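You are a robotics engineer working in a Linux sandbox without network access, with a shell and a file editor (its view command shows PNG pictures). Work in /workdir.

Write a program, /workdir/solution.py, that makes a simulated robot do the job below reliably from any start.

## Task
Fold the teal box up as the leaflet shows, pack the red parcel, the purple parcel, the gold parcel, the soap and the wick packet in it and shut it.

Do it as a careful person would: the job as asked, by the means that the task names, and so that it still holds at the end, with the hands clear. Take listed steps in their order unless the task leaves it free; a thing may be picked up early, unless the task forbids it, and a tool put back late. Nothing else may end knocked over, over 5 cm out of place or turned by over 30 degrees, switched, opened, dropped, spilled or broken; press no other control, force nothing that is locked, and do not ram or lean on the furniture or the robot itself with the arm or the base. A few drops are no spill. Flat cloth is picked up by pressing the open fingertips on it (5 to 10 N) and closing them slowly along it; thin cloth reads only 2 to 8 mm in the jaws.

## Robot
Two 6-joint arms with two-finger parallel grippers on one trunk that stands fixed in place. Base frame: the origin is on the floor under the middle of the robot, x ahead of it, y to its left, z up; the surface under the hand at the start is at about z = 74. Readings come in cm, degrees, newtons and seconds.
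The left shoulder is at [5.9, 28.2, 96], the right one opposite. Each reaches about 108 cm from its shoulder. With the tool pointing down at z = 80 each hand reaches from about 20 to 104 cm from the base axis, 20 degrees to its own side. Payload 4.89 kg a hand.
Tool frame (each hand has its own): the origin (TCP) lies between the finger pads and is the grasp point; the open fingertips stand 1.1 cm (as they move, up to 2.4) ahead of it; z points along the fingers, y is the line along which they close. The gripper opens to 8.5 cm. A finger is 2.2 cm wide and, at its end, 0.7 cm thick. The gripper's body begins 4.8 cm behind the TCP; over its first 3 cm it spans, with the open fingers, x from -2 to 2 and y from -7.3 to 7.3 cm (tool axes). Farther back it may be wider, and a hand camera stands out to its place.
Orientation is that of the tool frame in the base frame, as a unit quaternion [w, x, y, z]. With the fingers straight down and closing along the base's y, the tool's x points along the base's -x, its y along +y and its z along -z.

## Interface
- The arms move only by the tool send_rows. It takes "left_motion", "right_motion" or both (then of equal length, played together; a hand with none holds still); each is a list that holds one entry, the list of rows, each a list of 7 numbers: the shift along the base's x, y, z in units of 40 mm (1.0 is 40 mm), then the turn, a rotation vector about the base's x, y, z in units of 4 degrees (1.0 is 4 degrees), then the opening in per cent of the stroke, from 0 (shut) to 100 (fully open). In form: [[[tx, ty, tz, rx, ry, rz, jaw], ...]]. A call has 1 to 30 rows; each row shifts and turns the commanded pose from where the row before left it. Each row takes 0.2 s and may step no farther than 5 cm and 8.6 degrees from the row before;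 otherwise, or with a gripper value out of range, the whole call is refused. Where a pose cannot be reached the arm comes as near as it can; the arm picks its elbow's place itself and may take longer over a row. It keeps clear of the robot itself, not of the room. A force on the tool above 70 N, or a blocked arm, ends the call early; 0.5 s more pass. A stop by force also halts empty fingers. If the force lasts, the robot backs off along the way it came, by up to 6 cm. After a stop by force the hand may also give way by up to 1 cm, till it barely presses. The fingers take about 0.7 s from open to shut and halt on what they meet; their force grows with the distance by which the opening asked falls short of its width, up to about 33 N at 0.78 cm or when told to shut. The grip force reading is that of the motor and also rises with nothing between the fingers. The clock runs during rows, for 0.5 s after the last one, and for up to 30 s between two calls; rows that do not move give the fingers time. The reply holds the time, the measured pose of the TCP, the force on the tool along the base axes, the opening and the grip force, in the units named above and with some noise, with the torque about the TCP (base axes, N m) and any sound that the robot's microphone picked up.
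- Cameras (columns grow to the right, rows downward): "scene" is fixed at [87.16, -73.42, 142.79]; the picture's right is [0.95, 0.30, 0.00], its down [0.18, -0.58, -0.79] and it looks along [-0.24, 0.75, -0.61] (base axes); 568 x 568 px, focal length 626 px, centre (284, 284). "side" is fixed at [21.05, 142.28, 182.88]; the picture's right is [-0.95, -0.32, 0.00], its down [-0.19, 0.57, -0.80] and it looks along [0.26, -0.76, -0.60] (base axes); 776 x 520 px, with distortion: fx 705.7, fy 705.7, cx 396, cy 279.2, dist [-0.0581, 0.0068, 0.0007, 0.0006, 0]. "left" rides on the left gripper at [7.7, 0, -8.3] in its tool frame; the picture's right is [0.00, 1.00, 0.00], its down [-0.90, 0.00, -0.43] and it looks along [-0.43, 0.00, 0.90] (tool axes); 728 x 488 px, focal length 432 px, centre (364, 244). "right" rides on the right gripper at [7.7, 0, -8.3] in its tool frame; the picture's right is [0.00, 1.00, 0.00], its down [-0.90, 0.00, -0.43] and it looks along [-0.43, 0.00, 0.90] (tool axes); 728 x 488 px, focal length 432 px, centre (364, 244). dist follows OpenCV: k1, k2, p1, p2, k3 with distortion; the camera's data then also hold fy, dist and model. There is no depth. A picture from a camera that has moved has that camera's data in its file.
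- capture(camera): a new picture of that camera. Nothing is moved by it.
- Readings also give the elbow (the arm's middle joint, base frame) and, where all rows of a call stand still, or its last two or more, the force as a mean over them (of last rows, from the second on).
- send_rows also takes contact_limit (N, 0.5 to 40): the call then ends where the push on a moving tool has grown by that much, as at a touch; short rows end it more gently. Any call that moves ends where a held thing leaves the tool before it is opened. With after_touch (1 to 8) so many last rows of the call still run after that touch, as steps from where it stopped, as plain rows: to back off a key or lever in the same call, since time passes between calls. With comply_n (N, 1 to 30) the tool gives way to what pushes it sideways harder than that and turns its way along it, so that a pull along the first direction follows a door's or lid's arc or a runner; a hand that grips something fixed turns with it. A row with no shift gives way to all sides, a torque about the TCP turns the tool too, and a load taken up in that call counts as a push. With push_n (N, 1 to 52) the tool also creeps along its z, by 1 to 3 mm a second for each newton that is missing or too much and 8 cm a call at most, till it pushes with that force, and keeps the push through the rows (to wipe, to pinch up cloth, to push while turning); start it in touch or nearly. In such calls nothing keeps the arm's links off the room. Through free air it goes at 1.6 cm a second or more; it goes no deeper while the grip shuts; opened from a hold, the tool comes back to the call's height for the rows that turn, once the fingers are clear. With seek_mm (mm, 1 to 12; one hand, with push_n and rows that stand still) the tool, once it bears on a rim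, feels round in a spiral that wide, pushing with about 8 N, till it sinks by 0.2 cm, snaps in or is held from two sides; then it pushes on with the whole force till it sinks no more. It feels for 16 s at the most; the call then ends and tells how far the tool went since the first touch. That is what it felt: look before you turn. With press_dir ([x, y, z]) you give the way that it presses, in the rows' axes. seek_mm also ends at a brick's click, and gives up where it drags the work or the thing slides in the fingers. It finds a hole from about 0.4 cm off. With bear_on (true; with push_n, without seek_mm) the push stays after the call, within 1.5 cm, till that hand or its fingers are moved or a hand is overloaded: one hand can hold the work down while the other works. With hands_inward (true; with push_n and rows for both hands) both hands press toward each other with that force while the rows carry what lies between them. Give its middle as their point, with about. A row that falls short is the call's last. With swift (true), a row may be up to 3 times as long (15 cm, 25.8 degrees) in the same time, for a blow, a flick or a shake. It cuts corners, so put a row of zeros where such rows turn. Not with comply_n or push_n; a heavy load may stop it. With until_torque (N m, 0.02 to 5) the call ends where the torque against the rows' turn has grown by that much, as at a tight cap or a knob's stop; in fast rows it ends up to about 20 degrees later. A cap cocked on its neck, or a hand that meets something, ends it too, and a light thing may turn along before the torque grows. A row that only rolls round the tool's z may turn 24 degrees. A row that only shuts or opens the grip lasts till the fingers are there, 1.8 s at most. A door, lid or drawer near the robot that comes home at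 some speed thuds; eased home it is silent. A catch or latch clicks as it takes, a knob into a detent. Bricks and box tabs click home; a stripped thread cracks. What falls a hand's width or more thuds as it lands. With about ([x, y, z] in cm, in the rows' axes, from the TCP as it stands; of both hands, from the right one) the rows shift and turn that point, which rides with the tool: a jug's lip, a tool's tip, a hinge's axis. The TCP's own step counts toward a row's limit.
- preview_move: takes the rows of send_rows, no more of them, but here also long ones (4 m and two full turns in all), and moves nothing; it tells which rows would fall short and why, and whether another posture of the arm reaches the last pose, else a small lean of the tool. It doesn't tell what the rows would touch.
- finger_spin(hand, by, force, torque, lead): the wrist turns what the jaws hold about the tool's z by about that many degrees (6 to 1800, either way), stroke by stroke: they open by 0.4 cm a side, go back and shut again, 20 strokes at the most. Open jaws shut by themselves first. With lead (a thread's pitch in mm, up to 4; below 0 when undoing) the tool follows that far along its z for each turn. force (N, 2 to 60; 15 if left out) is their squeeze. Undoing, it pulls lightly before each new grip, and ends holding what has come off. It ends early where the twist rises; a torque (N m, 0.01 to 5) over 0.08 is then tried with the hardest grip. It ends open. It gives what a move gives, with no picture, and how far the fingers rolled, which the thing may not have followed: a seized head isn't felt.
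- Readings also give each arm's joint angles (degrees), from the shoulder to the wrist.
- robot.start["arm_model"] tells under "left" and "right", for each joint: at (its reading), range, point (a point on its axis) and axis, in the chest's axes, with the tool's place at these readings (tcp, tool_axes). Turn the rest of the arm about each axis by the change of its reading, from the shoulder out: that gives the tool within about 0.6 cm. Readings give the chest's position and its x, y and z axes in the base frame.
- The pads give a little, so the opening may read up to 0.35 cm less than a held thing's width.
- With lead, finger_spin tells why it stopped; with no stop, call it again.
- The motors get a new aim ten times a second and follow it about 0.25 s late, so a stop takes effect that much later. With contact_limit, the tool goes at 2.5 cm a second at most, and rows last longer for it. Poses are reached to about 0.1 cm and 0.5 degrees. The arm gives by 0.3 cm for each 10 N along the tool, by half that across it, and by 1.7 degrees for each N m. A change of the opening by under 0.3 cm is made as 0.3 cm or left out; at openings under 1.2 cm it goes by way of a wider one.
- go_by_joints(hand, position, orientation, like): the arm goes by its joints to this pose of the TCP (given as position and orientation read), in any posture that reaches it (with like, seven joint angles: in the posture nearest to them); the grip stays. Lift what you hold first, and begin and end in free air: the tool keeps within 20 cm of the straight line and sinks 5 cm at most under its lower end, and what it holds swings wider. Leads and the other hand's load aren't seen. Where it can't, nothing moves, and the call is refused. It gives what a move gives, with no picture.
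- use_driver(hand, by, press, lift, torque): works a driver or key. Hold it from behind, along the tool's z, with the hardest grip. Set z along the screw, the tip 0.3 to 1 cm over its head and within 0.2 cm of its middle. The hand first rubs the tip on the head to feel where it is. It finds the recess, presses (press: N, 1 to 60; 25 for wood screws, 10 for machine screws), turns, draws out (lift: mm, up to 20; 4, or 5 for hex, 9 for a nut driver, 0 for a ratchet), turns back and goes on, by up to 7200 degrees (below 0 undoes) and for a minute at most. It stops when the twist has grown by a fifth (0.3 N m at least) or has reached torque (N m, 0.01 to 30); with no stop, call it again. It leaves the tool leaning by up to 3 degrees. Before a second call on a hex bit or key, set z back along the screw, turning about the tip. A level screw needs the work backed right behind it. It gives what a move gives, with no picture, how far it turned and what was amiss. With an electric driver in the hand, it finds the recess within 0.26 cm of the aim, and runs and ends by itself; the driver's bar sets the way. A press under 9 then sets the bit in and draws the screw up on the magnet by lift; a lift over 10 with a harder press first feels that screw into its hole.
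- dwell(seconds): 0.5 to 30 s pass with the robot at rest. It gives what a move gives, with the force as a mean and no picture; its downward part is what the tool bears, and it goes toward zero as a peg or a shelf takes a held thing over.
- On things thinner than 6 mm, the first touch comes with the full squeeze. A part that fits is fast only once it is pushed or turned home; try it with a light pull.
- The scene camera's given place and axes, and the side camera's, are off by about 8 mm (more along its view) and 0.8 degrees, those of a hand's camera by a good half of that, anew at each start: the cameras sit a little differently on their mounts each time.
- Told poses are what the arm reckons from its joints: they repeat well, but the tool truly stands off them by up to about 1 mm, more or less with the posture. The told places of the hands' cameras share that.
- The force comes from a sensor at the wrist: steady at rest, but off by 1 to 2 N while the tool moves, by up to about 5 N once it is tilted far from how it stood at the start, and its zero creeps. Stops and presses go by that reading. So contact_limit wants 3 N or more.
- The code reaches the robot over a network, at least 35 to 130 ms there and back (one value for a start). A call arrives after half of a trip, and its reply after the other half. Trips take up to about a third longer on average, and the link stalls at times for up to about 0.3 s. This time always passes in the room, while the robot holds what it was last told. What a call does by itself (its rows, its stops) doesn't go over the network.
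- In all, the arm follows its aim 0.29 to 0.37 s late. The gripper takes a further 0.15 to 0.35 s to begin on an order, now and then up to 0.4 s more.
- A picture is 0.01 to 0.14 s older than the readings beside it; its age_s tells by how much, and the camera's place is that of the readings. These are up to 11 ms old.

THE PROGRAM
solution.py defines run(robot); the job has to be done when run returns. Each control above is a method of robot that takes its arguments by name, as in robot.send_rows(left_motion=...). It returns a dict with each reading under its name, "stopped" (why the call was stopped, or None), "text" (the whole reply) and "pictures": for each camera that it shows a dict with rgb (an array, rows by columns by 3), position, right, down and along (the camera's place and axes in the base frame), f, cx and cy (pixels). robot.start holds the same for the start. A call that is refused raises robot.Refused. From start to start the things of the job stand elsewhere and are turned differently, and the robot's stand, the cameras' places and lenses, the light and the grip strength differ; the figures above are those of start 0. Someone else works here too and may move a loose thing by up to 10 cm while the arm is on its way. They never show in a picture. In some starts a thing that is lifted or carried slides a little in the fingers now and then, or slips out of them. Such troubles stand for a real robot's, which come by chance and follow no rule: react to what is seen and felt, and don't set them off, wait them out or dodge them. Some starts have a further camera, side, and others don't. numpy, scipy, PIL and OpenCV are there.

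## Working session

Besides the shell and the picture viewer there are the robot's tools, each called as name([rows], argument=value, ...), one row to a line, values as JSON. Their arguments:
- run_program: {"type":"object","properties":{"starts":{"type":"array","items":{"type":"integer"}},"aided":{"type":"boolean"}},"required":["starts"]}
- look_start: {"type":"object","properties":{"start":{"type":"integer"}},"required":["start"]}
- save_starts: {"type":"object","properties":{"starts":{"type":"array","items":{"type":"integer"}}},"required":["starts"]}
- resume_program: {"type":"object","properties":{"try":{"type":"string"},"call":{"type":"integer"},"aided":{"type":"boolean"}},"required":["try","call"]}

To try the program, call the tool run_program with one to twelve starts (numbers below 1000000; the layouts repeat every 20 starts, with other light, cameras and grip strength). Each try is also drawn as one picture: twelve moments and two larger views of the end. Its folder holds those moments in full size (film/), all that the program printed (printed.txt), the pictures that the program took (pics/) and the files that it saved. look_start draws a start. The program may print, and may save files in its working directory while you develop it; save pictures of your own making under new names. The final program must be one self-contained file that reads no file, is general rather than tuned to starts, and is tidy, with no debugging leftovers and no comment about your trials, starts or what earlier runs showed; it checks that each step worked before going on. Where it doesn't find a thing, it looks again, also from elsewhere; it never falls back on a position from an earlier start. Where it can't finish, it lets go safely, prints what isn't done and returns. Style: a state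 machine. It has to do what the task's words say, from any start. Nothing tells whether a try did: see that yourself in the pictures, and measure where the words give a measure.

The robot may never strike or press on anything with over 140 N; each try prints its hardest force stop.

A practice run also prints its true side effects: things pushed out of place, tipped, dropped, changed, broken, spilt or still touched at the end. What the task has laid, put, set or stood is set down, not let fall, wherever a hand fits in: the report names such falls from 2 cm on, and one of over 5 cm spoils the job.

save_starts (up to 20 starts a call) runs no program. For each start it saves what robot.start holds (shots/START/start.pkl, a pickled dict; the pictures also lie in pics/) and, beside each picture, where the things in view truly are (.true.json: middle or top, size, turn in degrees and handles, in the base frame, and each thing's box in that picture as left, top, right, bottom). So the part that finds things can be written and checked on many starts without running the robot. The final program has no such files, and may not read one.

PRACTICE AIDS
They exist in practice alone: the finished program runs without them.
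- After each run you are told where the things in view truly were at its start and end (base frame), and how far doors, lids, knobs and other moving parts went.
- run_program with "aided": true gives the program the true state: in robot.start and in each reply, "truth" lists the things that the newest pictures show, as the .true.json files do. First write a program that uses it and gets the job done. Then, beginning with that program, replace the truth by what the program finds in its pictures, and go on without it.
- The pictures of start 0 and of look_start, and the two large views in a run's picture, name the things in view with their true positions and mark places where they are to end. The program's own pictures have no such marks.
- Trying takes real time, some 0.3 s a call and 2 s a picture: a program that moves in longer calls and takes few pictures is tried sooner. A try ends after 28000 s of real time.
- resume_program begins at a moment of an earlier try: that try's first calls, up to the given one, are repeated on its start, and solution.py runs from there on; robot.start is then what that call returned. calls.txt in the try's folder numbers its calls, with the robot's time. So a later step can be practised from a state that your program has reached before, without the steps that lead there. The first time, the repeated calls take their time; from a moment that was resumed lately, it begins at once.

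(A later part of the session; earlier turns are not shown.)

run_program(starts=[197,178,179,180,181,182,183,184,186], aided=true)

```text
start 197: the program ran to its end; ended at 936 s after 349 calls; force stops 0; side effects: none; picture: runs/084_start197/film.png
truly, at the start (base frame, cm): teal box middle [62.0, -1.0, 74.1], turned 7.0 degrees; red parcel middle [52.3, -31.0, 75.7], turned -146.0 degrees; teal box inside top [62.0, -0.9, 74.3], turned 7.0 degrees; purple parcel middle [65.2, -30.9, 75.7], turned -73.0 degrees; gold parcel middle [53.4, 52.4, 75.7], turned 72.0 degrees; soap middle [81.1, -22.6, 75.5], turned 7.0 degrees; wick packet middle [86.4, 35.3, 75.5], turned 79.0 degrees; teal box lid middle [58.9, 23.5, 74.1], turned to 0.0 degrees (shut 90.0, open 0.0); teal box lid flap middle [57.5, 35.1, 74.1], turned to 0.0 degrees (shut 90.0, open 0.0); teal box left front ear middle [49.1, -15.5, 74.1], turned to 0.0 degrees (shut 90.0, open 0.0); teal box left lid wing middle [45.4, 22.1, 74.1], turned to 0.0 degrees (shut 90.0, open 0.0); teal box inner wall middle [64.3, -19.0, 74.1], turned to 0.0 degrees (shut 90.0, open 0.0); teal box wall top middle [63.9, -16.3, 74.1], turned to -0.0 degrees (shut 90.0, open 0.0); teal box front wall middle [63.6, -13.6, 74.1], turned to -0.0 degrees (shut 90.0, open 0.0); teal box back wall middle [60.4, 11.5, 74.1], turned to -0.0 degrees (shut 90.0, open 0.0); teal box right lid wing middle [72.4, 25.5, 74.1], turned to 0.0 degrees (shut 90.0, open 0.0)
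truly, at the end (base frame, cm): teal box middle [62.9, -2.8, 74.1], turned 5.0 degrees; red parcel middle [70.0, -4.2, 76.0], turned -85.0 degrees; teal box inside top [62.9, -2.6, 74.3], turned 5.0 degrees; purple parcel middle [63.0, -4.9, 76.0], turned -86.0 degrees; soap middle [66.9, 3.2, 75.8], turned 5.0 degrees; wick packet middle [57.9, 2.5, 75.8], turned 5.0 degrees; teal box wall top middle [63.8, -12.6, 79.1], turned to 83.6 degrees (shut 90.0, open 0.0); teal box left front ear middle [54.6, -13.4, 76.6], turned to 89.6 degrees (shut 90.0, open 0.0); teal box front wall middle [63.8, -12.9, 76.6], turned to 89.4 degrees (shut 90.0, open 0.0); teal box inner wall middle [63.7, -12.2, 76.7], turned to 95.5 degrees (shut 90.0, open 0.0); teal box lid flap middle [63.7, -11.4, 76.5], turned to 102.5 degrees (shut 90.0, open 0.0); teal box right front ear middle [73.0, -11.8, 76.6], turned to 89.6 degrees (shut 90.0, open 0.0); teal box lid middle [62.9, -2.4, 78.7], turned to 91.1 degrees (shut 90.0, open 0.0); teal box left lid wing middle [51.2, -3.6, 76.8], turned to 87.8 degrees (shut 90.0, open 0.0); teal box left side middle [50.8, -3.8, 76.6], turned to 89.6 degrees (shut 90.0, open 0.0); teal box right lid wing middle [74.2, -1.7, 76.8], turned to 100.7 degrees (shut 90.0, open 0.0)
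truly, parts that move: teal box lid turns from 90 (shut) to 0 (open) degrees: 0 at the start, -2.7 to 91.1 on the way, 91.1 at the end; teal box lid flap turns from 90 (shut) to 0 (open) degrees: 0 at the start, 0 to 172 on the way, 102.5 at the end; teal box left front ear turns from 90 (shut) to 0 (open) degrees: 0 at the start, -27.9 to 149.5 on the way, 89.6 at the end; teal box left lid wing turns from 90 (shut) to 0 (open) degrees: 0 at the start, 0 to 99.1 on the way, 87.8 at the end; teal box inner wall turns from 90 (shut) to 0 (open) degrees: 0 at the start, 0 to 108.9 on the way, 95.5 at the end; teal box wall top turns from 90 (shut) to 0 (open) degrees: -0 at the start, -0 to 98.3 on the way, 83.6 at the end; teal box front wall turns from 90 (shut) to 0 (open) degrees: -0 at the start, -0 to 91.8 on the way, 89.4 at the end; teal box back wall turns from 90 (shut) to 0 (open) degrees: -0 at the start, -1.4 to 90.7 on the way, 90.7 at the end
<su0><fosi9>[1 1]_15_-25>19  edge 0.61
[88  3]_-21>19[87 88]<fofrea54>  ear 89  ear 88<rafrwa68>[1]_12F 15.2 <roinwa79><sefrwa90>[90]    #94 ['heard: click, click']
<fobaea95>  ear 97  ear 98<rabawa116>[0]_9[32]<laliop132>[0]<pa140>g 6.0<pa158>!! #167 the purple parcel is not in the fingers
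    flap=1 top=83 inner=96 nbear=98
<seri173>  lie n4 [ -1.4 -29.8   2.3] tilt 5 [-0.    0.09  1.  ] err[ 0.14 -0.03 -0.63] t0
<pa182>g 5.9<pa199><pa205>g 5.8<pa222>g 18.1<pa239>g 5.8<folied256>[-1  0 -2]_6_-14>10_7[102  45 106]<brliup296>[0]_11[36]<swli318>[91 26]<tuwi327>z1z2z3z4<prli337><chli340>[90 90][91 90]END t936 fwing=101 nwing=88 flap=102 lid=91 top=84 inner=96

start 178: the program ran to its end; ended at 863 s after 316 calls; force stops 0; side effects: none; picture: runs/084_start178/film.png
truly, at the start (base frame, cm): teal box middle [57.8, -3.4, 74.1], turned 26.0 degrees; red parcel middle [41.7, -37.0, 75.7], turned -37.0 degrees; teal box inside top [57.7, -3.3, 74.3], turned 26.0 degrees; purple parcel middle [61.1, -37.8, 75.7], turned -91.0 degrees; gold parcel middle [52.7, 51.6, 75.7], turned -142.0 degrees; soap middle [69.3, -31.5, 75.5], turned -56.0 degrees; wick packet middle [66.5, 41.3, 75.5], turned -41.0 degrees; teal box left front ear middle [50.2, -21.3, 74.1], turned to 0.0 degrees (shut 90.0, open 0.0); teal box wall top middle [64.5, -17.3, 74.1], turned to -0.0 degrees (shut 90.0, open 0.0); teal box front wall middle [63.3, -14.8, 74.1], turned to -0.0 degrees (shut 90.0, open 0.0); teal box inner wall middle [65.7, -19.8, 74.1], turned to 0.0 degrees (shut 90.0, open 0.0); teal box lid middle [47.0, 18.8, 74.1], turned to 0.0 degrees (shut 90.0, open 0.0); teal box back wall middle [52.3, 7.9, 74.1], turned to -0.0 degrees (shut 90.0, open 0.0); teal box right lid wing middle [59.2, 25.1, 74.1], turned to 0.0 degrees (shut 90.0, open 0.0); teal box left side middle [44.6, -9.8, 74.1], turned to 0.0 degrees (shut 90.0, open 0.0); teal box right back ear middle [65.5, 14.2, 74.1], turned to 0.0 degrees (shut 90.0, open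 0.0)
truly, at the end (base frame, cm): teal box middle [58.4, -4.2, 74.1], turned 24.0 degrees; red parcel middle [65.7, -3.4, 76.0], turned -66.0 degrees; teal box inside top [58.3, -4.0, 74.3], turned 24.0 degrees; purple parcel middle [59.3, -6.1, 76.0], turned -66.0 degrees; gold parcel middle [52.6, -8.8, 76.0], turned -66.0 degrees; soap middle [60.1, 3.1, 75.8], turned 24.0 degrees; wick packet middle [51.8, -0.4, 75.8], turned 24.0 degrees; teal box wall top middle [62.3, -13.2, 79.1], turned to 85.7 degrees (shut 90.0, open 0.0); teal box left front ear middle [53.9, -16.9, 76.6], turned to 89.6 degrees (shut 90.0, open 0.0); teal box front wall middle [62.5, -13.5, 76.6], turned to 89.4 degrees (shut 90.0, open 0.0); teal box inner wall middle [62.2, -12.9, 76.7], turned to 93.5 degrees (shut 90.0, open 0.0); teal box lid flap middle [61.9, -12.2, 76.5], turned to 102.5 degrees (shut 90.0, open 0.0); teal box right front ear middle [70.8, -9.5, 76.6], turned to 89.6 degrees (shut 90.0, open 0.0); teal box lid middle [58.2, -3.8, 78.8], turned to 90.9 degrees (shut 90.0, open 0.0); teal box left lid wing middle [47.5, -8.8, 76.8], turned to 87.8 degrees (shut 90.0, open 0.0); teal box left side middle [47.2, -9.1, 76.6], turned to 89.5 degrees (shut 90.0, open 0.0)
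truly, parts that move: teal box left front ear turns from 90 (shut) to 0 (open) degrees: 0 at the start, -30.3 to 149.6 on the way, 89.6 at the end; teal box wall top turns from 90 (shut) to 0 (open) degrees: -0 at the start, -0 to 98.4 on the way, 85.7 at the end; teal box front wall turns from 90 (shut) to 0 (open) degrees: -0 at the start, -0 to 91.7 on the way, 89.4 at the end; teal box inner wall turns from 90 (shut) to 0 (open) degrees: 0 at the start, 0 to 106.6 on the way, 93.5 at the end; teal box lid turns from 90 (shut) to 0 (open) degrees: 0 at the start, -2.7 to 90.9 on the way, 90.9 at the end; teal box back wall turns from 90 (shut) to 0 (open) degrees: -0 at the start, -0.2 to 90.7 on the way, 90.7 at the end; teal box right lid wing turns from 90 (shut) to 0 (open) degrees: 0 at the start, 0 to 168.6 on the way, 99.6 at the end; teal box left side turns from 90 (shut) to 0 (open) degrees: 0 at the start, 0 to 147.3 on the way, 89.5 at the end
<su0><fosi9>  drag left [-0.47  1.33  0.  ]
[-1  1]_9_9[88 89]<fofrea49>  ear 88  ear 89<rafrwa63>[0]_9F 14.6 <roinwa76><sefrwa86>[116]    #90 ['heard: click, click']
<fobaea91>  ear 98  ear 98<rabawa112>[0]_9[31]<laliop127>[0]<pa135>g 7.5<pa153>g 8.4<pa170>g 8.2<pa187>g 17.6<pa204>g 8.1<folied221>[0 0 0]_12_-27>16_11[101  41 121]<brliup262>[0]_11  look#285 l 57.5 -3.0 26.0 q0.72 [36.] err[ 0.21 -0.24] 0.0 t0 
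<swli285>[91 26]<tuwi294>z2z2z3z2<prli304><chli307>[95 90][94 90]END t862 nwing=88 flap=102 lid=91 top=86 inner=94

start 179: the program ran to its end; ended at 848 s after 315 calls; force stops 0; side effects: none; picture: runs/084_start179/film.png
truly, at the start (base frame, cm): teal box middle [64.3, -18.1, 74.1], turned 20.0 degrees; red parcel middle [68.3, -50.5, 75.7], turned 88.0 degrees; teal box inside top [64.2, -18.0, 74.3], turned 20.0 degrees; purple parcel middle [88.1, -40.0, 75.7], turned -105.0 degrees; gold parcel middle [60.8, 34.9, 75.7], turned -156.0 degrees; soap middle [60.8, -51.3, 75.5], turned 92.0 degrees; wick packet middle [49.5, 33.3, 75.5], turned -38.0 degrees; teal box left front ear middle [54.9, -35.1, 74.1], turned to 0.0 degrees (shut 90.0, open 0.0); teal box inner wall middle [70.5, -35.2, 74.1], turned to 0.0 degrees (shut 90.0, open 0.0); teal box wall top middle [69.6, -32.6, 74.1], turned to -0.0 degrees (shut 90.0, open 0.0); teal box front wall middle [68.6, -30.0, 74.1], turned to -0.0 degrees (shut 90.0, open 0.0); teal box left side middle [50.6, -23.1, 74.1], turned to 0.0 degrees (shut 90.0, open 0.0); teal box lid flap middle [51.8, 16.1, 74.1], turned to 0.0 degrees (shut 90.0, open 0.0); teal box lid middle [55.8, 5.1, 74.1], turned to 0.0 degrees (shut 90.0, open 0.0); teal box right lid wing middle [68.5, 10.1, 74.1], turned to 0.0 degrees (shut 90.0, open 0.0); teal box right front ear middle [82.4, -25.1, 74.1], turned to 0.0 degrees (shut 90.0, open 0.0)
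truly, at the end (base frame, cm): teal box middle [67.4, -19.2, 74.1], turned 19.0 degrees; red parcel middle [74.6, -18.9, 76.0], turned 108.0 degrees; teal box inside top [67.4, -19.0, 74.3], turned 19.0 degrees; purple parcel middle [67.9, -21.3, 76.0], turned -72.0 degrees; soap middle [69.7, -12.2, 75.8], turned 19.0 degrees; wick packet middle [61.1, -15.1, 75.8], turned 18.0 degrees; teal box wall top middle [70.6, -28.5, 79.1], turned to 82.9 degrees (shut 90.0, open 0.0); teal box left front ear middle [61.8, -31.5, 76.6], turned to 89.6 degrees (shut 90.0, open 0.0); teal box front wall middle [70.7, -28.9, 76.6], turned to 89.5 degrees (shut 90.0, open 0.0); teal box inner wall middle [70.5, -28.2, 76.7], turned to 96.2 degrees (shut 90.0, open 0.0); teal box lid flap middle [70.2, -27.4, 76.4], turned to 102.6 degrees (shut 90.0, open 0.0); teal box right front ear middle [79.3, -25.6, 76.6], turned to 89.6 degrees (shut 90.0, open 0.0); teal box lid middle [67.3, -18.8, 78.7], turned to 91.2 degrees (shut 90.0, open 0.0); teal box left lid wing middle [56.2, -22.8, 76.8], turned to 87.8 degrees (shut 90.0, open 0.0); teal box left side middle [55.9, -23.1, 76.6], turned to 89.6 degrees (shut 90.0, open 0.0); teal box right lid wing middle [78.2, -15.4, 76.8], turned to 99.9 degrees (shut 90.0, open 0.0)
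truly, parts that move: teal box left front ear turns from 90 (shut) to 0 (open) degrees: 0 at the start, -27.9 to 149.9 on the way, 89.6 at the end; teal box inner wall turns from 90 (shut) to 0 (open) degrees: 0 at the start, 0 to 107.6 on the way, 96.2 at the end; teal box wall top turns from 90 (shut) to 0 (open) degrees: -0 at the start, -0 to 97.6 on the way, 82.9 at the end; teal box front wall turns from 90 (shut) to 0 (open) degrees: -0 at the start, -0 to 91.6 on the way, 89.5 at the end; teal box left side turns from 90 (shut) to 0 (open) degrees: 0 at the start, 0 to 146.5 on the way, 89.6 at the end; teal box lid flap turns from 90 (shut) to 0 (open) degrees: 0 at the start, 0 to 172 on the way, 102.6 at the end; teal box lid turns from 90 (shut) to 0 (open) degrees: 0 at the start, -2.7 to 91.2 on the way, 91.2 at the end; teal box right lid wing turns from 90 (shut) to 0 (open) degrees: 0 at the start, 0 to 169.2 on the way, 99.9 at the end
<su0><fosi9>[1 1]_9_7[89 88]<fofrea43>  ear 87  ear 88<rafrwa57>[0]_9F 10.4 <roinwa69><sefrwa79>[90]    #83 ['heard: click, click']
<fobaea84>  drag right [ 1.87 -0.72  0.  ]
  ear 98  ear 98<rabawa112>[0]_9[31]<laliop127>[0]<pa135>g 5.1<pa153>g 5.9<pa170>g 5.5<pa187>g 18.2<pa204>g 4.8<folied221>[ 0  0 -2]_12_-21>16_9[101  45 104]<brliup262>[0]_11[36]<swli284>[90 27]<tuwi293>z1z1z1z2z4<prli303><chli306>[90 90][91 90]END t848 fwing=100 nwing=88 flap=103 lid=91 top=83 inner=96

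start 180: the program ran to its end; ended at 916 s after 335 calls; force stops 0; side effects: none; picture: runs/084_start180/film.png
truly, at the start (base frame, cm): teal box middle [66.7, -0.2, 74.1], turned 29.0 degrees; red parcel middle [48.6, -34.2, 75.7], turned 106.0 degrees; teal box inside top [66.6, -0.1, 74.3], turned 29.0 degrees; purple parcel middle [81.2, -25.4, 75.7], turned 69.0 degrees; gold parcel middle [57.2, 43.7, 75.7], turned 24.0 degrees; soap middle [57.7, -29.7, 75.5], turned -87.0 degrees; wick packet middle [72.4, 37.7, 75.5], turned 23.0 degrees; teal box right lid wing middle [66.6, 28.3, 74.1], turned to 0.0 degrees (shut 90.0, open 0.0); teal box left front ear middle [60.0, -18.4, 74.1], turned to 0.0 degrees (shut 90.0, open 0.0); teal box left side middle [53.9, -7.3, 74.1], turned to 0.0 degrees (shut 90.0, open 0.0); teal box right back ear middle [73.5, 17.8, 74.1], turned to 0.0 degrees (shut 90.0, open 0.0); teal box lid middle [54.8, 21.4, 74.1], turned to 0.0 degrees (shut 90.0, open 0.0); teal box lid flap middle [49.2, 31.7, 74.1], turned to 0.0 degrees (shut 90.0, open 0.0); teal box front wall middle [72.8, -11.3, 74.1], turned to -0.0 degrees (shut 90.0, open 0.0); teal box wall top middle [74.1, -13.8, 74.1], turned to -0.0 degrees (shut 90.0, open 0.0); teal box inner wall middle [75.4, -16.2, 74.1], turned to 0.0 degrees (shut 90.0, open 0.0)
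truly, at the end (base frame, cm): teal box middle [64.6, -2.8, 74.1], turned 26.0 degrees; red parcel middle [71.8, -1.7, 76.0], turned 116.0 degrees; teal box inside top [64.5, -2.6, 74.3], turned 26.0 degrees; purple parcel middle [65.5, -4.8, 76.0], turned 115.0 degrees; gold parcel middle [59.1, -7.8, 76.0], turned -64.0 degrees; soap middle [66.0, 4.6, 75.8], turned -154.0 degrees; wick packet middle [58.0, 0.5, 75.8], turned 25.0 degrees; teal box wall top middle [68.8, -11.7, 79.1], turned to 84.4 degrees (shut 90.0, open 0.0); teal box left front ear middle [60.5, -15.6, 76.6], turned to 89.6 degrees (shut 90.0, open 0.0); teal box front wall middle [69.0, -12.0, 76.6], turned to 89.4 degrees (shut 90.0, open 0.0); teal box inner wall middle [68.7, -11.3, 76.7], turned to 94.7 degrees (shut 90.0, open 0.0); teal box lid flap middle [68.3, -10.6, 76.4], turned to 102.7 degrees (shut 90.0, open 0.0); teal box right front ear middle [77.2, -7.7, 76.6], turned to 89.6 degrees (shut 90.0, open 0.0); teal box lid middle [64.4, -2.4, 78.7], turned to 91.2 degrees (shut 90.0, open 0.0); teal box left lid wing middle [53.9, -7.7, 76.8], turned to 87.8 degrees (shut 90.0, open 0.0); teal box left side middle [53.6, -8.0, 76.6], turned to 89.6 degrees (shut 90.0, open 0.0)
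truly, parts that move: teal box right lid wing turns from 90 (shut) to 0 (open) degrees: 0 at the start, 0 to 170.9 on the way, 101 at the end; teal box left front ear turns from 90 (shut) to 0 (open) degrees: 0 at the start, -45.5 to 150.6 on the way, 89.6 at the end; teal box left side turns from 90 (shut) to 0 (open) degrees: 0 at the start, 0 to 150.9 on the way, 89.6 at the end; teal box right back ear turns from 90 (shut) to 0 (open) degrees: 0 at the start, -27.3 to 160.6 on the way, 95.6 at the end; teal box lid turns from 90 (shut) to 0 (open) degrees: 0 at the start, -2.7 to 91.2 on the way, 91.2 at the end; teal box lid flap turns from 90 (shut) to 0 (open) degrees: 0 at the start, 0 to 172 on the way, 102.7 at the end; teal box front wall turns from 90 (shut) to 0 (open) degrees: -0 at the start, -0 to 90.5 on the way, 89.4 at the end; teal box wall top turns from 90 (shut) to 0 (open) degrees: -0 at the start, -0 to 98.1 on the way, 84.4 at the end
<su0><fosi21>  drag left [-3.99  1.05  0.  ]
[1 1]_-4>14_6[26 92][87 90]<fofrea67>  ear 88  ear 88<rafrwa81>[0]_3F 10.3 <roinwa93><sefrwa104>[106]    #108 ['heard: click, click']
<fobaea109>  ear 96  ear 98<rabawa130>[0]_9[31]<laliop146>[0]<pa154>g 9.8<pa172>g 9.2<pa189>g 9.9<pa206>g 17.2<pa223>g 11.4<folied240>[ 0  0 -1]_12_-16>16_9[100  47 104]<brliup281>[0]_12[37]<swli304>[90 27]<tuwi313>z0z-1z1z2<prli323><chli326>[95 90][94 90]END t916 nwing=88 flap=103 lid=91 top=84 inner=95

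start 181: the program ran to its end; ended at 856 s after 311 calls; force stops 0; side effects: none; picture: runs/084_start181/film.png
truly, at the start (base frame, cm): teal box middle [65.1, -3.3, 74.1], turned 1.0 degrees; red parcel middle [58.5, -38.3, 75.7], turned -74.0 degrees; teal box inside top [65.1, -3.1, 74.3], turned 1.0 degrees; purple parcel middle [76.4, -32.8, 75.7], turned -113.0 degrees; gold parcel middle [68.7, 54.3, 75.7], turned -157.0 degrees; soap middle [87.5, -40.4, 75.5], turned 32.0 degrees; wick packet middle [83.3, 38.5, 75.5], turned 47.0 degrees; teal box lid middle [64.5, 21.5, 74.1], turned to 0.0 degrees (shut 90.0, open 0.0); teal box lid flap middle [64.2, 33.1, 74.1], turned to 0.0 degrees (shut 90.0, open 0.0); teal box left lid wing middle [50.8, 21.5, 74.1], turned to 0.0 degrees (shut 90.0, open 0.0); teal box inner wall middle [65.5, -21.4, 74.1], turned to 0.0 degrees (shut 90.0, open 0.0); teal box wall top middle [65.5, -18.7, 74.1], turned to -0.0 degrees (shut 90.0, open 0.0); teal box back wall middle [64.8, 9.4, 74.1], turned to -0.0 degrees (shut 90.0, open 0.0); teal box right lid wing middle [78.1, 22.1, 74.1], turned to 0.0 degrees (shut 90.0, open 0.0); teal box front wall middle [65.4, -15.9, 74.1], turned to -0.0 degrees (shut 90.0, open 0.0); teal box left back ear middle [50.2, 9.0, 74.1], turned to 0.0 degrees (shut 90.0, open 0.0)
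truly, at the end (base frame, cm): teal box middle [65.9, -5.3, 74.1], turned -2.0 degrees; red parcel middle [72.8, -7.4, 76.0], turned -92.0 degrees; teal box inside top [65.9, -5.2, 74.3], turned -2.0 degrees; purple parcel middle [65.7, -7.7, 76.0], turned -93.0 degrees; gold parcel middle [58.8, -7.2, 76.0], turned -92.0 degrees; soap middle [70.5, 0.4, 75.8], turned -2.0 degrees; wick packet middle [61.6, 0.5, 75.8], turned -2.0 degrees; teal box wall top middle [65.6, -15.2, 79.1], turned to 84.9 degrees (shut 90.0, open 0.0); teal box left front ear middle [56.3, -14.9, 76.6], turned to 89.6 degrees (shut 90.0, open 0.0); teal box front wall middle [65.6, -15.5, 76.6], turned to 89.4 degrees (shut 90.0, open 0.0); teal box inner wall middle [65.6, -14.8, 76.7], turned to 94.3 degrees (shut 90.0, open 0.0); teal box lid flap middle [65.6, -14.0, 76.5], turned to 102.7 degrees (shut 90.0, open 0.0); teal box right front ear middle [74.8, -15.5, 76.6], turned to 89.6 degrees (shut 90.0, open 0.0); teal box lid middle [65.9, -4.9, 78.7], turned to 91.1 degrees (shut 90.0, open 0.0); teal box left lid wing middle [54.1, -4.8, 76.8], turned to 87.8 degrees (shut 90.0, open 0.0); teal box left side middle [53.7, -4.9, 76.6], turned to 89.5 degrees (shut 90.0, open 0.0)
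truly, parts that move: teal box lid turns from 90 (shut) to 0 (open) degrees: 0 at the start, -2.7 to 91.1 on the way, 91.1 at the end; teal box lid flap turns from 90 (shut) to 0 (open) degrees: 0 at the start, 0 to 172 on the way, 102.7 at the end; teal box left lid wing turns from 90 (shut) to 0 (open) degrees: 0 at the start, 0 to 100.3 on the way, 87.8 at the end; teal box inner wall turns from 90 (shut) to 0 (open) degrees: 0 at the start, 0 to 108 on the way, 94.3 at the end; teal box wall top turns from 90 (shut) to 0 (open) degrees: -0 at the start, -0 to 98 on the way, 84.9 at the end; teal box back wall turns from 90 (shut) to 0 (open) degrees: -0 at the start, -0.4 to 90.7 on the way, 90.7 at the end; teal box right lid wing turns from 90 (shut) to 0 (open) degrees: 0 at the start, 0 to 169.8 on the way, 100.3 at the end; teal box front wall turns from 90 (shut) to 0 (open) degrees: -0 at the start, -0 to 91.1 on the way, 89.4 at the end
<su0><fosi9>[0 2]_4_-18>8[87 90]<fofrea42>  ear 87  ear 89<rafrwa56>[0]_7F 9.9 <roinwa70><sefrwa81>[90]    #85 ['heard: click, click']
<fobaea86>  ear 96  ear 98<rabawa107>[0]_9[31]<laliop122>[0]<pa130>g 8.5<pa148>g 9.9<pa165>g 9.9<pa182>g 19.1<pa199>g 9.5<folied216>[ 0  2 -1]_9_-19>13_9[101  45 104]<brliup257>[0]_11[35]<swli280>[90 27]<tuwi289>z2z2z2z3z2<prli299><chli302>[90 90][90 90]END t856 nwing=88 flap=103 lid=91 top=85 inner=94

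start 182: the program ran to its end; ended at 836 s after 349 calls; force stops 0; side effects: gift soap is still touched; picture: runs/084_start182/film.png
truly, at the start (base frame, cm): teal box middle [78.1, -24.0, 74.1], turned 10.0 degrees; red parcel middle [62.9, -52.9, 75.7], turned 5.0 degrees; teal box inside top [78.1, -23.8, 74.3], turned 10.0 degrees; purple parcel middle [90.1, -50.3, 75.7], turned 111.0 degrees; gold parcel middle [63.0, 33.1, 75.7], turned 93.0 degrees; soap middle [73.8, -52.6, 75.5], turned -19.0 degrees; wick packet middle [64.0, 18.7, 75.5], turned 91.0 degrees; teal box left front ear middle [65.9, -39.0, 74.1], turned to 0.0 degrees (shut 90.0, open 0.0); teal box left side middle [63.7, -26.5, 74.1], turned to 0.0 degrees (shut 90.0, open 0.0); teal box left lid wing middle [60.3, -1.6, 74.1], turned to 0.0 degrees (shut 90.0, open 0.0); teal box left back ear middle [61.6, -14.1, 74.1], turned to 0.0 degrees (shut 90.0, open 0.0); teal box lid middle [73.8, 0.4, 74.1], turned to 0.0 degrees (shut 90.0, open 0.0); teal box lid flap middle [71.8, 11.9, 74.1], turned to 0.0 degrees (shut 90.0, open 0.0); teal box front wall middle [80.3, -36.4, 74.1], turned to -0.0 degrees (shut 90.0, open 0.0); teal box wall top middle [80.8, -39.1, 74.1], turned to -0.0 degrees (shut 90.0, open 0.0); teal box inner wall middle [81.2, -41.8, 74.1], turned to 0.0 degrees (shut 90.0, open 0.0)
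truly, at the end (base frame, cm): teal box middle [63.9, -26.3, 74.1], turned 8.0 degrees; red parcel middle [71.1, -27.6, 76.0], turned -82.0 degrees; teal box inside top [63.9, -26.2, 74.3], turned 8.0 degrees; purple parcel middle [64.1, -28.5, 76.0], turned 98.0 degrees; gold parcel middle [57.2, -29.4, 76.0], turned 98.0 degrees; soap middle [60.8, -3.4, 77.5], turned -12.0 degrees; wick packet middle [64.0, 18.7, 75.5], turned 91.0 degrees; teal box lid middle [60.4, -1.8, 74.2], turned to -0.0 degrees (shut 90.0, open 0.0); teal box back wall middle [62.1, -13.8, 74.1], turned to 0.0 degrees (shut 90.0, open 0.0); teal box left lid wing middle [46.9, -3.4, 74.2], turned to 0.0 degrees (shut 90.0, open 0.0); teal box lid flap middle [58.8, 9.7, 74.2], turned to 1.3 degrees (shut 90.0, open 0.0); teal box right lid wing middle [73.9, 0.4, 74.2], turned to 0.1 degrees (shut 90.0, open 0.0); teal box left back ear middle [53.3, -18.3, 76.6], turned to 96.9 degrees (shut 90.0, open 0.0); teal box right back ear middle [72.0, -15.6, 76.6], turned to 97.3 degrees (shut 90.0, open 0.0); teal box left side middle [51.9, -28.0, 76.6], turned to 90.0 degrees (shut 90.0, open 0.0); teal box right side middle [76.0, -24.6, 76.6], turned to 89.0 degrees (shut 90.0, open 0.0)
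truly, parts that move: teal box left front ear turns from 90 (shut) to 0 (open) degrees: 0 at the start, -47.5 to 151.1 on the way, 89.6 at the end; teal box left side turns from 90 (shut) to 0 (open) degrees: 0 at the start, -0.9 to 151.4 on the way, 90 at the end; teal box left lid wing turns from 90 (shut) to 0 (open) degrees: 0 at the start, 0 to 0 on the way, 0 at the end; teal box left back ear turns from 90 (shut) to 0 (open) degrees: 0 at the start, -47.4 to 164.1 on the way, 96.9 at the end; teal box lid turns from 90 (shut) to 0 (open) degrees: 0 at the start, -2.7 to 14.9 on the way, -0 at the end; teal box lid flap turns from 90 (shut) to 0 (open) degrees: 0 at the start, 0 to 2.1 on the way, 1.3 at the end; teal box front wall turns from 90 (shut) to 0 (open) degrees: -0 at the start, -0 to 90.5 on the way, 89.5 at the end; teal box wall top turns from 90 (shut) to 0 (open) degrees: -0 at the start, -0 to 97.6 on the way, 82.3 at the end
<su0><fosi9>  drag left [-12.17   0.08   0.  ]
  drag left [-0.83  1.14  0.  ]
[0 1]_9_-24>13[88 91]<fofrea56>  ear 87  ear 89<rafrwa70>[0]_7F 9.2 <roinwa82><sefrwa92>[90]    #96 ['heard: click, click']
<fobaea97>  drag right [-1.14 -0.84  0.  ]
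  ear 99  ear 98<rabawa125>[0]_9[31]<laliop140>[0]<pa148>!! #158 the red parcel is not in the fingers
    flap=1 top=82 inner=97 nbear=97
<seri164>  lie n4 [ -4.7 -26.2   1.9] tilt 1 [-0.02 -0.    1.  ] err[ 0.08  0.02 -0.21] t0
<pa173>g 9.0<pa190>g 7.5<pa207>g 8.5<pa224>  spot#227 soap False [  6.11 -27.45] -26 err[0.12 0.08] -0 z75.5
  spot#229 soap False [  6.11 -27.45] -26 err[0.12 0.08] -0 z75.5
  spot#235 soap False [  6.12 -27.48] -26 err[0.11 0.11] -0 z75.5
  spot#237 soap False [  6.12 -27.48] -26 err[0.11 0.11] -0 z75.5
  spot#243 soap False [  6.1  -27.41] -26 err[0.14 0.04] -1 z75.5
  spot#245 soap False [  6.1  -27.41] -26 err[0.14 0.04] -1 z75.5
  spot#251 soap False [  6.07 -27.4 ] -26 err[0.17 0.04] -1 z75.5
  spot#253 soap False [  6.07 -27.4 ] -26 err[0.17 0.04] -1 z75.5
  spot#259 soap False [  6.11 -27.41] -26 err[0.13 0.04] -1 z75.5
  spot#261 soap False [  6.11 -27.41] -26 err[0.13 0.04] -1 z75.5
!! #265 the soap is not found at rest
    flap=1 top=82 inner=97
<seri271>  lie n3 [  5.8 -27.2   2.6] tilt 49 [-0.35 -0.66  0.66] err[ 0.41 -0.13 -1.09] t0
!! #284 the soap is not in the fingers
    flap=1 top=82 inner=97
<seri290>  lie n3 [  5.9 -27.2   2.2] tilt 49 [-0.37 -0.66  0.66] err[ 0.32 -0.09 -0.74] t0
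!! #305 the soap is not in the fingers
    flap=1 top=82 inner=97
<seri311>  lie n3 [  6.6 -27.5   2.4] tilt 49 [-0.38 -0.65  0.65] err[ 0.41 -0.13 -0.92] t0
!! #324 the soap is not in the fingers
    flap=1 top=82 inner=97
<seri330>  lie n3 [  6.8 -27.6   2. ] tilt 48 [-0.34  0.66  0.66] err[ 0.22 -0.19 -0.49] t0
BLOCKED 25.6!! #346 the soap does not come down flat
    flap=1 fbear=97 nbear=97
Not done, from "set_right" on: the soap does not come down flat
END t836 flap=1 fbear=97 nbear=97

start 183: the program ran to its end; ended at 868 s after 315 calls; force stops 0; side effects: none; picture: runs/084_start183/film.png
truly, at the start (base frame, cm): teal box middle [65.2, -18.8, 74.1], turned -3.0 degrees; red parcel middle [53.9, -52.8, 75.7], turned 68.0 degrees; teal box inside top [65.2, -18.6, 74.3], turned -3.0 degrees; purple parcel middle [66.2, -48.6, 75.7], turned 27.0 degrees; gold parcel middle [54.7, 26.3, 75.7], turned 5.0 degrees; soap middle [89.0, -38.0, 75.5], turned -102.0 degrees; wick packet middle [69.1, 32.1, 75.5], turned 55.0 degrees; teal box left lid wing middle [52.9, 7.0, 74.1], turned to 0.0 degrees (shut 90.0, open 0.0); teal box left back ear middle [51.3, -5.4, 74.1], turned to 0.0 degrees (shut 90.0, open 0.0); teal box lid middle [66.5, 5.9, 74.1], turned to 0.0 degrees (shut 90.0, open 0.0); teal box back wall middle [65.9, -6.2, 74.1], turned to -0.0 degrees (shut 90.0, open 0.0); teal box inner wall middle [64.3, -36.9, 74.1], turned to 0.0 degrees (shut 90.0, open 0.0); teal box left front ear middle [50.0, -30.7, 74.1], turned to 0.0 degrees (shut 90.0, open 0.0); teal box wall top middle [64.4, -34.2, 74.1], turned to -0.0 degrees (shut 90.0, open 0.0); teal box lid flap middle [67.2, 17.6, 74.1], turned to 0.0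 degrees (shut 90.0, open 0.0); teal box front wall middle [64.6, -31.4, 74.1], turned to -0.0 degrees (shut 90.0, open 0.0)
truly, at the end (base frame, cm): teal box middle [64.0, -19.2, 74.1], turned -6.0 degrees; red parcel middle [70.6, -22.0, 76.0], turned 84.0 degrees; teal box inside top [64.0, -19.0, 74.3], turned -6.0 degrees; purple parcel middle [63.6, -21.2, 76.0], turned 84.0 degrees; gold parcel middle [56.7, -20.6, 76.0], turned 84.0 degrees; soap middle [69.0, -13.7, 75.8], turned 174.0 degrees; wick packet middle [60.1, -12.7, 75.8], turned -7.0 degrees; teal box wall top middle [63.0, -29.0, 79.1], turned to 82.8 degrees (shut 90.0, open 0.0); teal box left front ear middle [53.8, -28.1, 76.6], turned to 89.6 degrees (shut 90.0, open 0.0); teal box front wall middle [63.0, -29.3, 76.6], turned to 89.5 degrees (shut 90.0, open 0.0); teal box inner wall middle [63.1, -28.6, 76.7], turned to 96.3 degrees (shut 90.0, open 0.0); teal box lid flap middle [63.1, -27.8, 76.4], turned to 102.7 degrees (shut 90.0, open 0.0); teal box right front ear middle [72.2, -29.9, 76.6], turned to 89.6 degrees (shut 90.0, open 0.0); teal box lid middle [64.0, -18.8, 78.7], turned to 91.2 degrees (shut 90.0, open 0.0); teal box left lid wing middle [52.3, -17.9, 76.8], turned to 87.8 degrees (shut 90.0, open 0.0); teal box left side middle [51.8, -18.0, 76.6], turned to 89.6 degrees (shut 90.0, open 0.0)
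truly, parts that move: teal box left lid wing turns from 90 (shut) to 0 (open) degrees: 0 at the start, 0 to 100.2 on the way, 87.8 at the end; teal box left back ear turns from 90 (shut) to 0 (open) degrees: 0 at the start, -44.8 to 162.6 on the way, 95.9 at the end; teal box lid turns from 90 (shut) to 0 (open) degrees: 0 at the start, 0 to 91.2 on the way, 91.2 at the end; teal box back wall turns from 90 (shut) to 0 (open) degrees: -0 at the start, -0.6 to 90.7 on the way, 90.7 at the end; teal box inner wall turns from 90 (shut) to 0 (open) degrees: 0 at the start, 0 to 107.8 on the way, 96.3 at the end; teal box left front ear turns from 90 (shut) to 0 (open) degrees: 0 at the start, -44.9 to 151 on the way, 89.6 at the end; teal box wall top turns from 90 (shut) to 0 (open) degrees: -0 at the start, -0 to 98.4 on the way, 82.8 at the end; teal box lid flap turns from 90 (shut) to 0 (open) degrees: 0 at the start, 0 to 172 on the way, 102.7 at the end
<su0><fosi9>  drag left [-2.05  0.89  0.  ]
[2 1]_9_9[88 90]<fofrea49>  ear 88  ear 89<rafrwa63>[0]_9F 15.1 <roinwa74><sefrwa85>[91]    #89 ['heard: click, click']
<fobaea90>  ear 98  ear 98<rabawa111>[0]_9[34]<laliop126>[0]<pa134>g 6.5<pa152>g 6.9<pa169>g 6.0<pa186>g 17.7<pa203>g 7.2<folied220>[ 0 -1 -2]_12_9_12  edge -0.31
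[101  44 122]<brliup261>[0]_12[39]<swli284>[91 26]<tuwi293>z0z0z2z2<prli303><chli306>[90 90][89 90]END t868 nwing=88 flap=103 lid=91 top=83 inner=96

start 184: the program ran to its end; ended at 857 s after 319 calls; force stops 0; side effects: none; picture: runs/084_start184/film.png
truly, at the start (base frame, cm): teal box middle [71.1, -19.1, 74.1], turned 7.0 degrees; red parcel middle [67.2, -50.1, 75.7], turned -96.0 degrees; teal box inside top [71.0, -18.9, 74.3], turned 7.0 degrees; purple parcel middle [74.9, -48.3, 75.7], turned -95.0 degrees; gold parcel middle [74.2, 33.3, 75.7], turned -79.0 degrees; soap middle [83.4, -49.4, 75.5], turned -144.0 degrees; wick packet middle [62.7, 31.1, 75.5], turned -98.0 degrees; teal box left lid wing middle [54.7, 4.2, 74.1], turned to 0.0 degrees (shut 90.0, open 0.0); teal box lid middle [68.2, 5.5, 74.1], turned to 0.0 degrees (shut 90.0, open 0.0); teal box lid flap middle [66.9, 17.1, 74.1], turned to 0.0 degrees (shut 90.0, open 0.0); teal box left back ear middle [55.1, -8.3, 74.1], turned to 0.0 degrees (shut 90.0, open 0.0); teal box back wall middle [69.6, -6.6, 74.1], turned to -0.0 degrees (shut 90.0, open 0.0); teal box right lid wing middle [81.7, 7.4, 74.1], turned to 0.0 degrees (shut 90.0, open 0.0); teal box left side middle [56.5, -20.8, 74.1], turned to 0.0 degrees (shut 90.0, open 0.0); teal box right back ear middle [84.1, -4.9, 74.1], turned to 0.0 degrees (shut 90.0, open 0.0)
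truly, at the end (base frame, cm): teal box middle [69.0, -18.6, 74.1], turned 5.0 degrees; red parcel middle [76.1, -19.9, 76.0], turned -85.0 degrees; teal box inside top [69.0, -18.4, 74.3], turned 5.0 degrees; purple parcel middle [69.0, -20.6, 76.0], turned -85.0 degrees; gold parcel middle [62.1, -21.4, 76.0], turned -85.0 degrees; soap middle [72.9, -12.3, 75.8], turned -175.0 degrees; wick packet middle [63.9, -13.1, 75.8], turned -175.0 degrees; teal box wall top middle [69.9, -28.4, 79.1], turned to 82.9 degrees (shut 90.0, open 0.0); teal box left front ear middle [60.6, -29.2, 76.6], turned to 89.6 degrees (shut 90.0, open 0.0); teal box front wall middle [69.9, -28.7, 76.6], turned to 89.5 degrees (shut 90.0, open 0.0); teal box inner wall middle [69.8, -28.0, 76.7], turned to 96.2 degrees (shut 90.0, open 0.0); teal box lid flap middle [69.8, -27.2, 76.5], turned to 102.6 degrees (shut 90.0, open 0.0); teal box right front ear middle [79.1, -27.6, 76.6], turned to 89.6 degrees (shut 90.0, open 0.0); teal box lid middle [69.0, -18.1, 78.8], turned to 91.1 degrees (shut 90.0, open 0.0); teal box left lid wing middle [57.3, -19.4, 76.8], turned to 87.8 degrees (shut 90.0, open 0.0); teal box left side middle [56.9, -19.6, 76.6], turned to 89.6 degrees (shut 90.0, open 0.0)
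truly, parts that move: teal box left lid wing turns from 90 (shut) to 0 (open) degrees: 0 at the start, -0.2 to 100.2 on the way, 87.8 at the end; teal box lid turns from 90 (shut) to 0 (open) degrees: 0 at the start, -2.7 to 91.1 on the way, 91.1 at the end; teal box lid flap turns from 90 (shut) to 0 (open) degrees: 0 at the start, 0 to 172 on the way, 102.6 at the end; teal box left back ear turns from 90 (shut) to 0 (open) degrees: 0 at the start, -47 to 164.1 on the way, 96.7 at the end; teal box back wall turns from 90 (shut) to 0 (open) degrees: -0 at the start, -1.1 to 90.7 on the way, 90.7 at the end; teal box right lid wing turns from 90 (shut) to 0 (open) degrees: 0 at the start, 0 to 168.7 on the way, 99.5 at the end; teal box left side turns from 90 (shut) to 0 (open) degrees: 0 at the start, -0.1 to 151.3 on the way, 89.6 at the end; teal box right back ear turns from 90 (shut) to 0 (open) degrees: 0 at the start, -28.6 to 161.8 on the way, 95.8 at the end
<su0><fosi9>  drag left [-2.76  2.32  0.  ]
[0 2]_9_-14>13[88 91]<fofrea49>  ear 88  ear 89<rafrwa63>[0]_7F 9.0 <roinwa74><sefrwa85>[91]    #89 ['heard: click, click']
<fobaea90>  ear 97  ear 98<rabawa111>[0]_7[31]<laliop126>[0]<pa134>g 6.3<pa152>g 6.8<pa169>  spot#174 gold False [11.38 49.62] -86 err[ 6.51 -6.96] -2 z75.7
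g 6.3<pa190>g 20.5<pa207>g 6.6<folied224>[ 0  1 -1]_4_-22>8_7[100  44 122]<brliup265>[0]_9[36]<swli288>[90 26]<tuwi297>z2z2z4z5<prli307><chli310>[90 90][90 90]END t857 nwing=88 flap=103 lid=91 top=83 inner=96

start 186: the program ran to its end; ended at 905 s after 328 calls; force stops 0; side effects: none; picture: runs/084_start186/film.png
truly, at the start (base frame, cm): teal box middle [59.4, -12.4, 74.1], turned 5.0 degrees; red parcel middle [47.0, -41.9, 75.7], turned -46.0 degrees; teal box inside top [59.4, -12.2, 74.3], turned 5.0 degrees; purple parcel middle [59.7, -41.0, 75.7], turned 83.0 degrees; gold parcel middle [56.8, 43.7, 75.7], turned 16.0 degrees; soap middle [69.0, -40.5, 75.5], turned -156.0 degrees; wick packet middle [73.2, 35.0, 75.5], turned 163.0 degrees; teal box right lid wing middle [71.0, 13.7, 74.1], turned to 0.0 degrees (shut 90.0, open 0.0); teal box lid middle [57.5, 12.3, 74.1], turned to 0.0 degrees (shut 90.0, open 0.0); teal box lid flap middle [56.5, 23.9, 74.1], turned to 0.0 degrees (shut 90.0, open 0.0); teal box right back ear middle [73.0, 1.3, 74.1], turned to 0.0 degrees (shut 90.0, open 0.0); teal box back wall middle [58.4, 0.2, 74.1], turned to -0.0 degrees (shut 90.0, open 0.0); teal box left lid wing middle [43.8, 11.5, 74.1], turned to 0.0 degrees (shut 90.0, open 0.0); teal box inner wall middle [60.9, -30.5, 74.1], turned to 0.0 degrees (shut 90.0, open 0.0); teal box wall top middle [60.7, -27.7, 74.1], turned to -0.0 degrees (shut 90.0, open 0.0); teal box left front ear middle [45.9, -26.3, 74.1], turned to 0.0 degrees (shut 90.0, open 0.0)
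truly, at the end (base frame, cm): teal box middle [60.9, -13.5, 74.1], turned 1.0 degrees; red parcel middle [67.8, -15.1, 76.0], turned -89.0 degrees; teal box inside top [60.9, -13.3, 74.3], turned 1.0 degrees; purple parcel middle [60.9, -15.7, 76.0], turned 92.0 degrees; gold parcel middle [53.9, -15.7, 76.0], turned 91.0 degrees; soap middle [65.2, -7.3, 75.8], turned -178.0 degrees; teal box wall top middle [61.1, -23.3, 79.1], turned to 83.8 degrees (shut 90.0, open 0.0); teal box left front ear middle [51.9, -23.5, 76.6], turned to 89.6 degrees (shut 90.0, open 0.0); teal box front wall middle [61.1, -23.6, 76.6], turned to 89.4 degrees (shut 90.0, open 0.0); teal box inner wall middle [61.1, -22.9, 76.7], turned to 95.4 degrees (shut 90.0, open 0.0); teal box lid flap middle [61.1, -22.2, 76.6], turned to 102.7 degrees (shut 90.0, open 0.0); teal box right front ear middle [70.3, -23.1, 76.6], turned to 89.6 degrees (shut 90.0, open 0.0); teal box lid middle [60.9, -13.0, 78.8], turned to 90.6 degrees (shut 90.0, open 0.0); teal box left lid wing middle [49.1, -13.6, 76.9], turned to 87.8 degrees (shut 90.0, open 0.0); teal box left side middle [48.7, -13.7, 76.6], turned to 89.5 degrees (shut 90.0, open 0.0); teal box right lid wing middle [72.2, -13.1, 76.9], turned to 99.7 degrees (shut 90.0, open 0.0)
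truly, parts that move: teal box right lid wing turns from 90 (shut) to 0 (open) degrees: 0 at the start, 0 to 168.7 on the way, 99.7 at the end; teal box lid turns from 90 (shut) to 0 (open) degrees: 0 at the start, -2.8 to 90.6 on the way, 90.6 at the end; teal box lid flap turns from 90 (shut) to 0 (open) degrees: 0 at the start, 0 to 172 on the way, 102.7 at the end; teal box right back ear turns from 90 (shut) to 0 (open) degrees: 0 at the start, -27.9 to 162.6 on the way, 96.8 at the end; teal box back wall turns from 90 (shut) to 0 (open) degrees: -0 at the start, -0.9 to 90.8 on the way, 90.7 at the end; teal box left lid wing turns from 90 (shut) to 0 (open) degrees: 0 at the start, 0 to 100 on the way, 87.8 at the end; teal box inner wall turns from 90 (shut) to 0 (open) degrees: 0 at the start, 0 to 107 on the way, 95.4 at the end; teal box wall top turns from 90 (shut) to 0 (open) degrees: -0 at the start, -0 to 98.3 on the way, 83.8 at the end
<su0><fosi18>  drag left [1.08 0.92 0.  ]
[1 1]_17_12[87 90]<fofrea58>  ear 88  ear 88<rafrwa72>[0]_12F 13.9 <roinwa83><sefrwa94>[91]    #98 ['heard: click, click']
<fobaea99>  ear 98  ear 100<rabawa120>[0]_6[32]<laliop136>[0]<pa144>g 6.0<pa162>  spot#167 purp False [ -3.44 -29.16] 78 err[1.16 9.93] -0 z75.7
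g 8.2<pa183>g 7.3<pa200>g 4.2<pa217>g 5.8<folied234>[1 1 0]_6_6_6[ 99  44 104]<brliup275>[0]_4[36]<swli297>[91 24]<tuwi306>z1z1z3z2<prli316><chli319>[90 90][89 90]END t905 fwing=100 nwing=88 flap=103 top=84 inner=95
```

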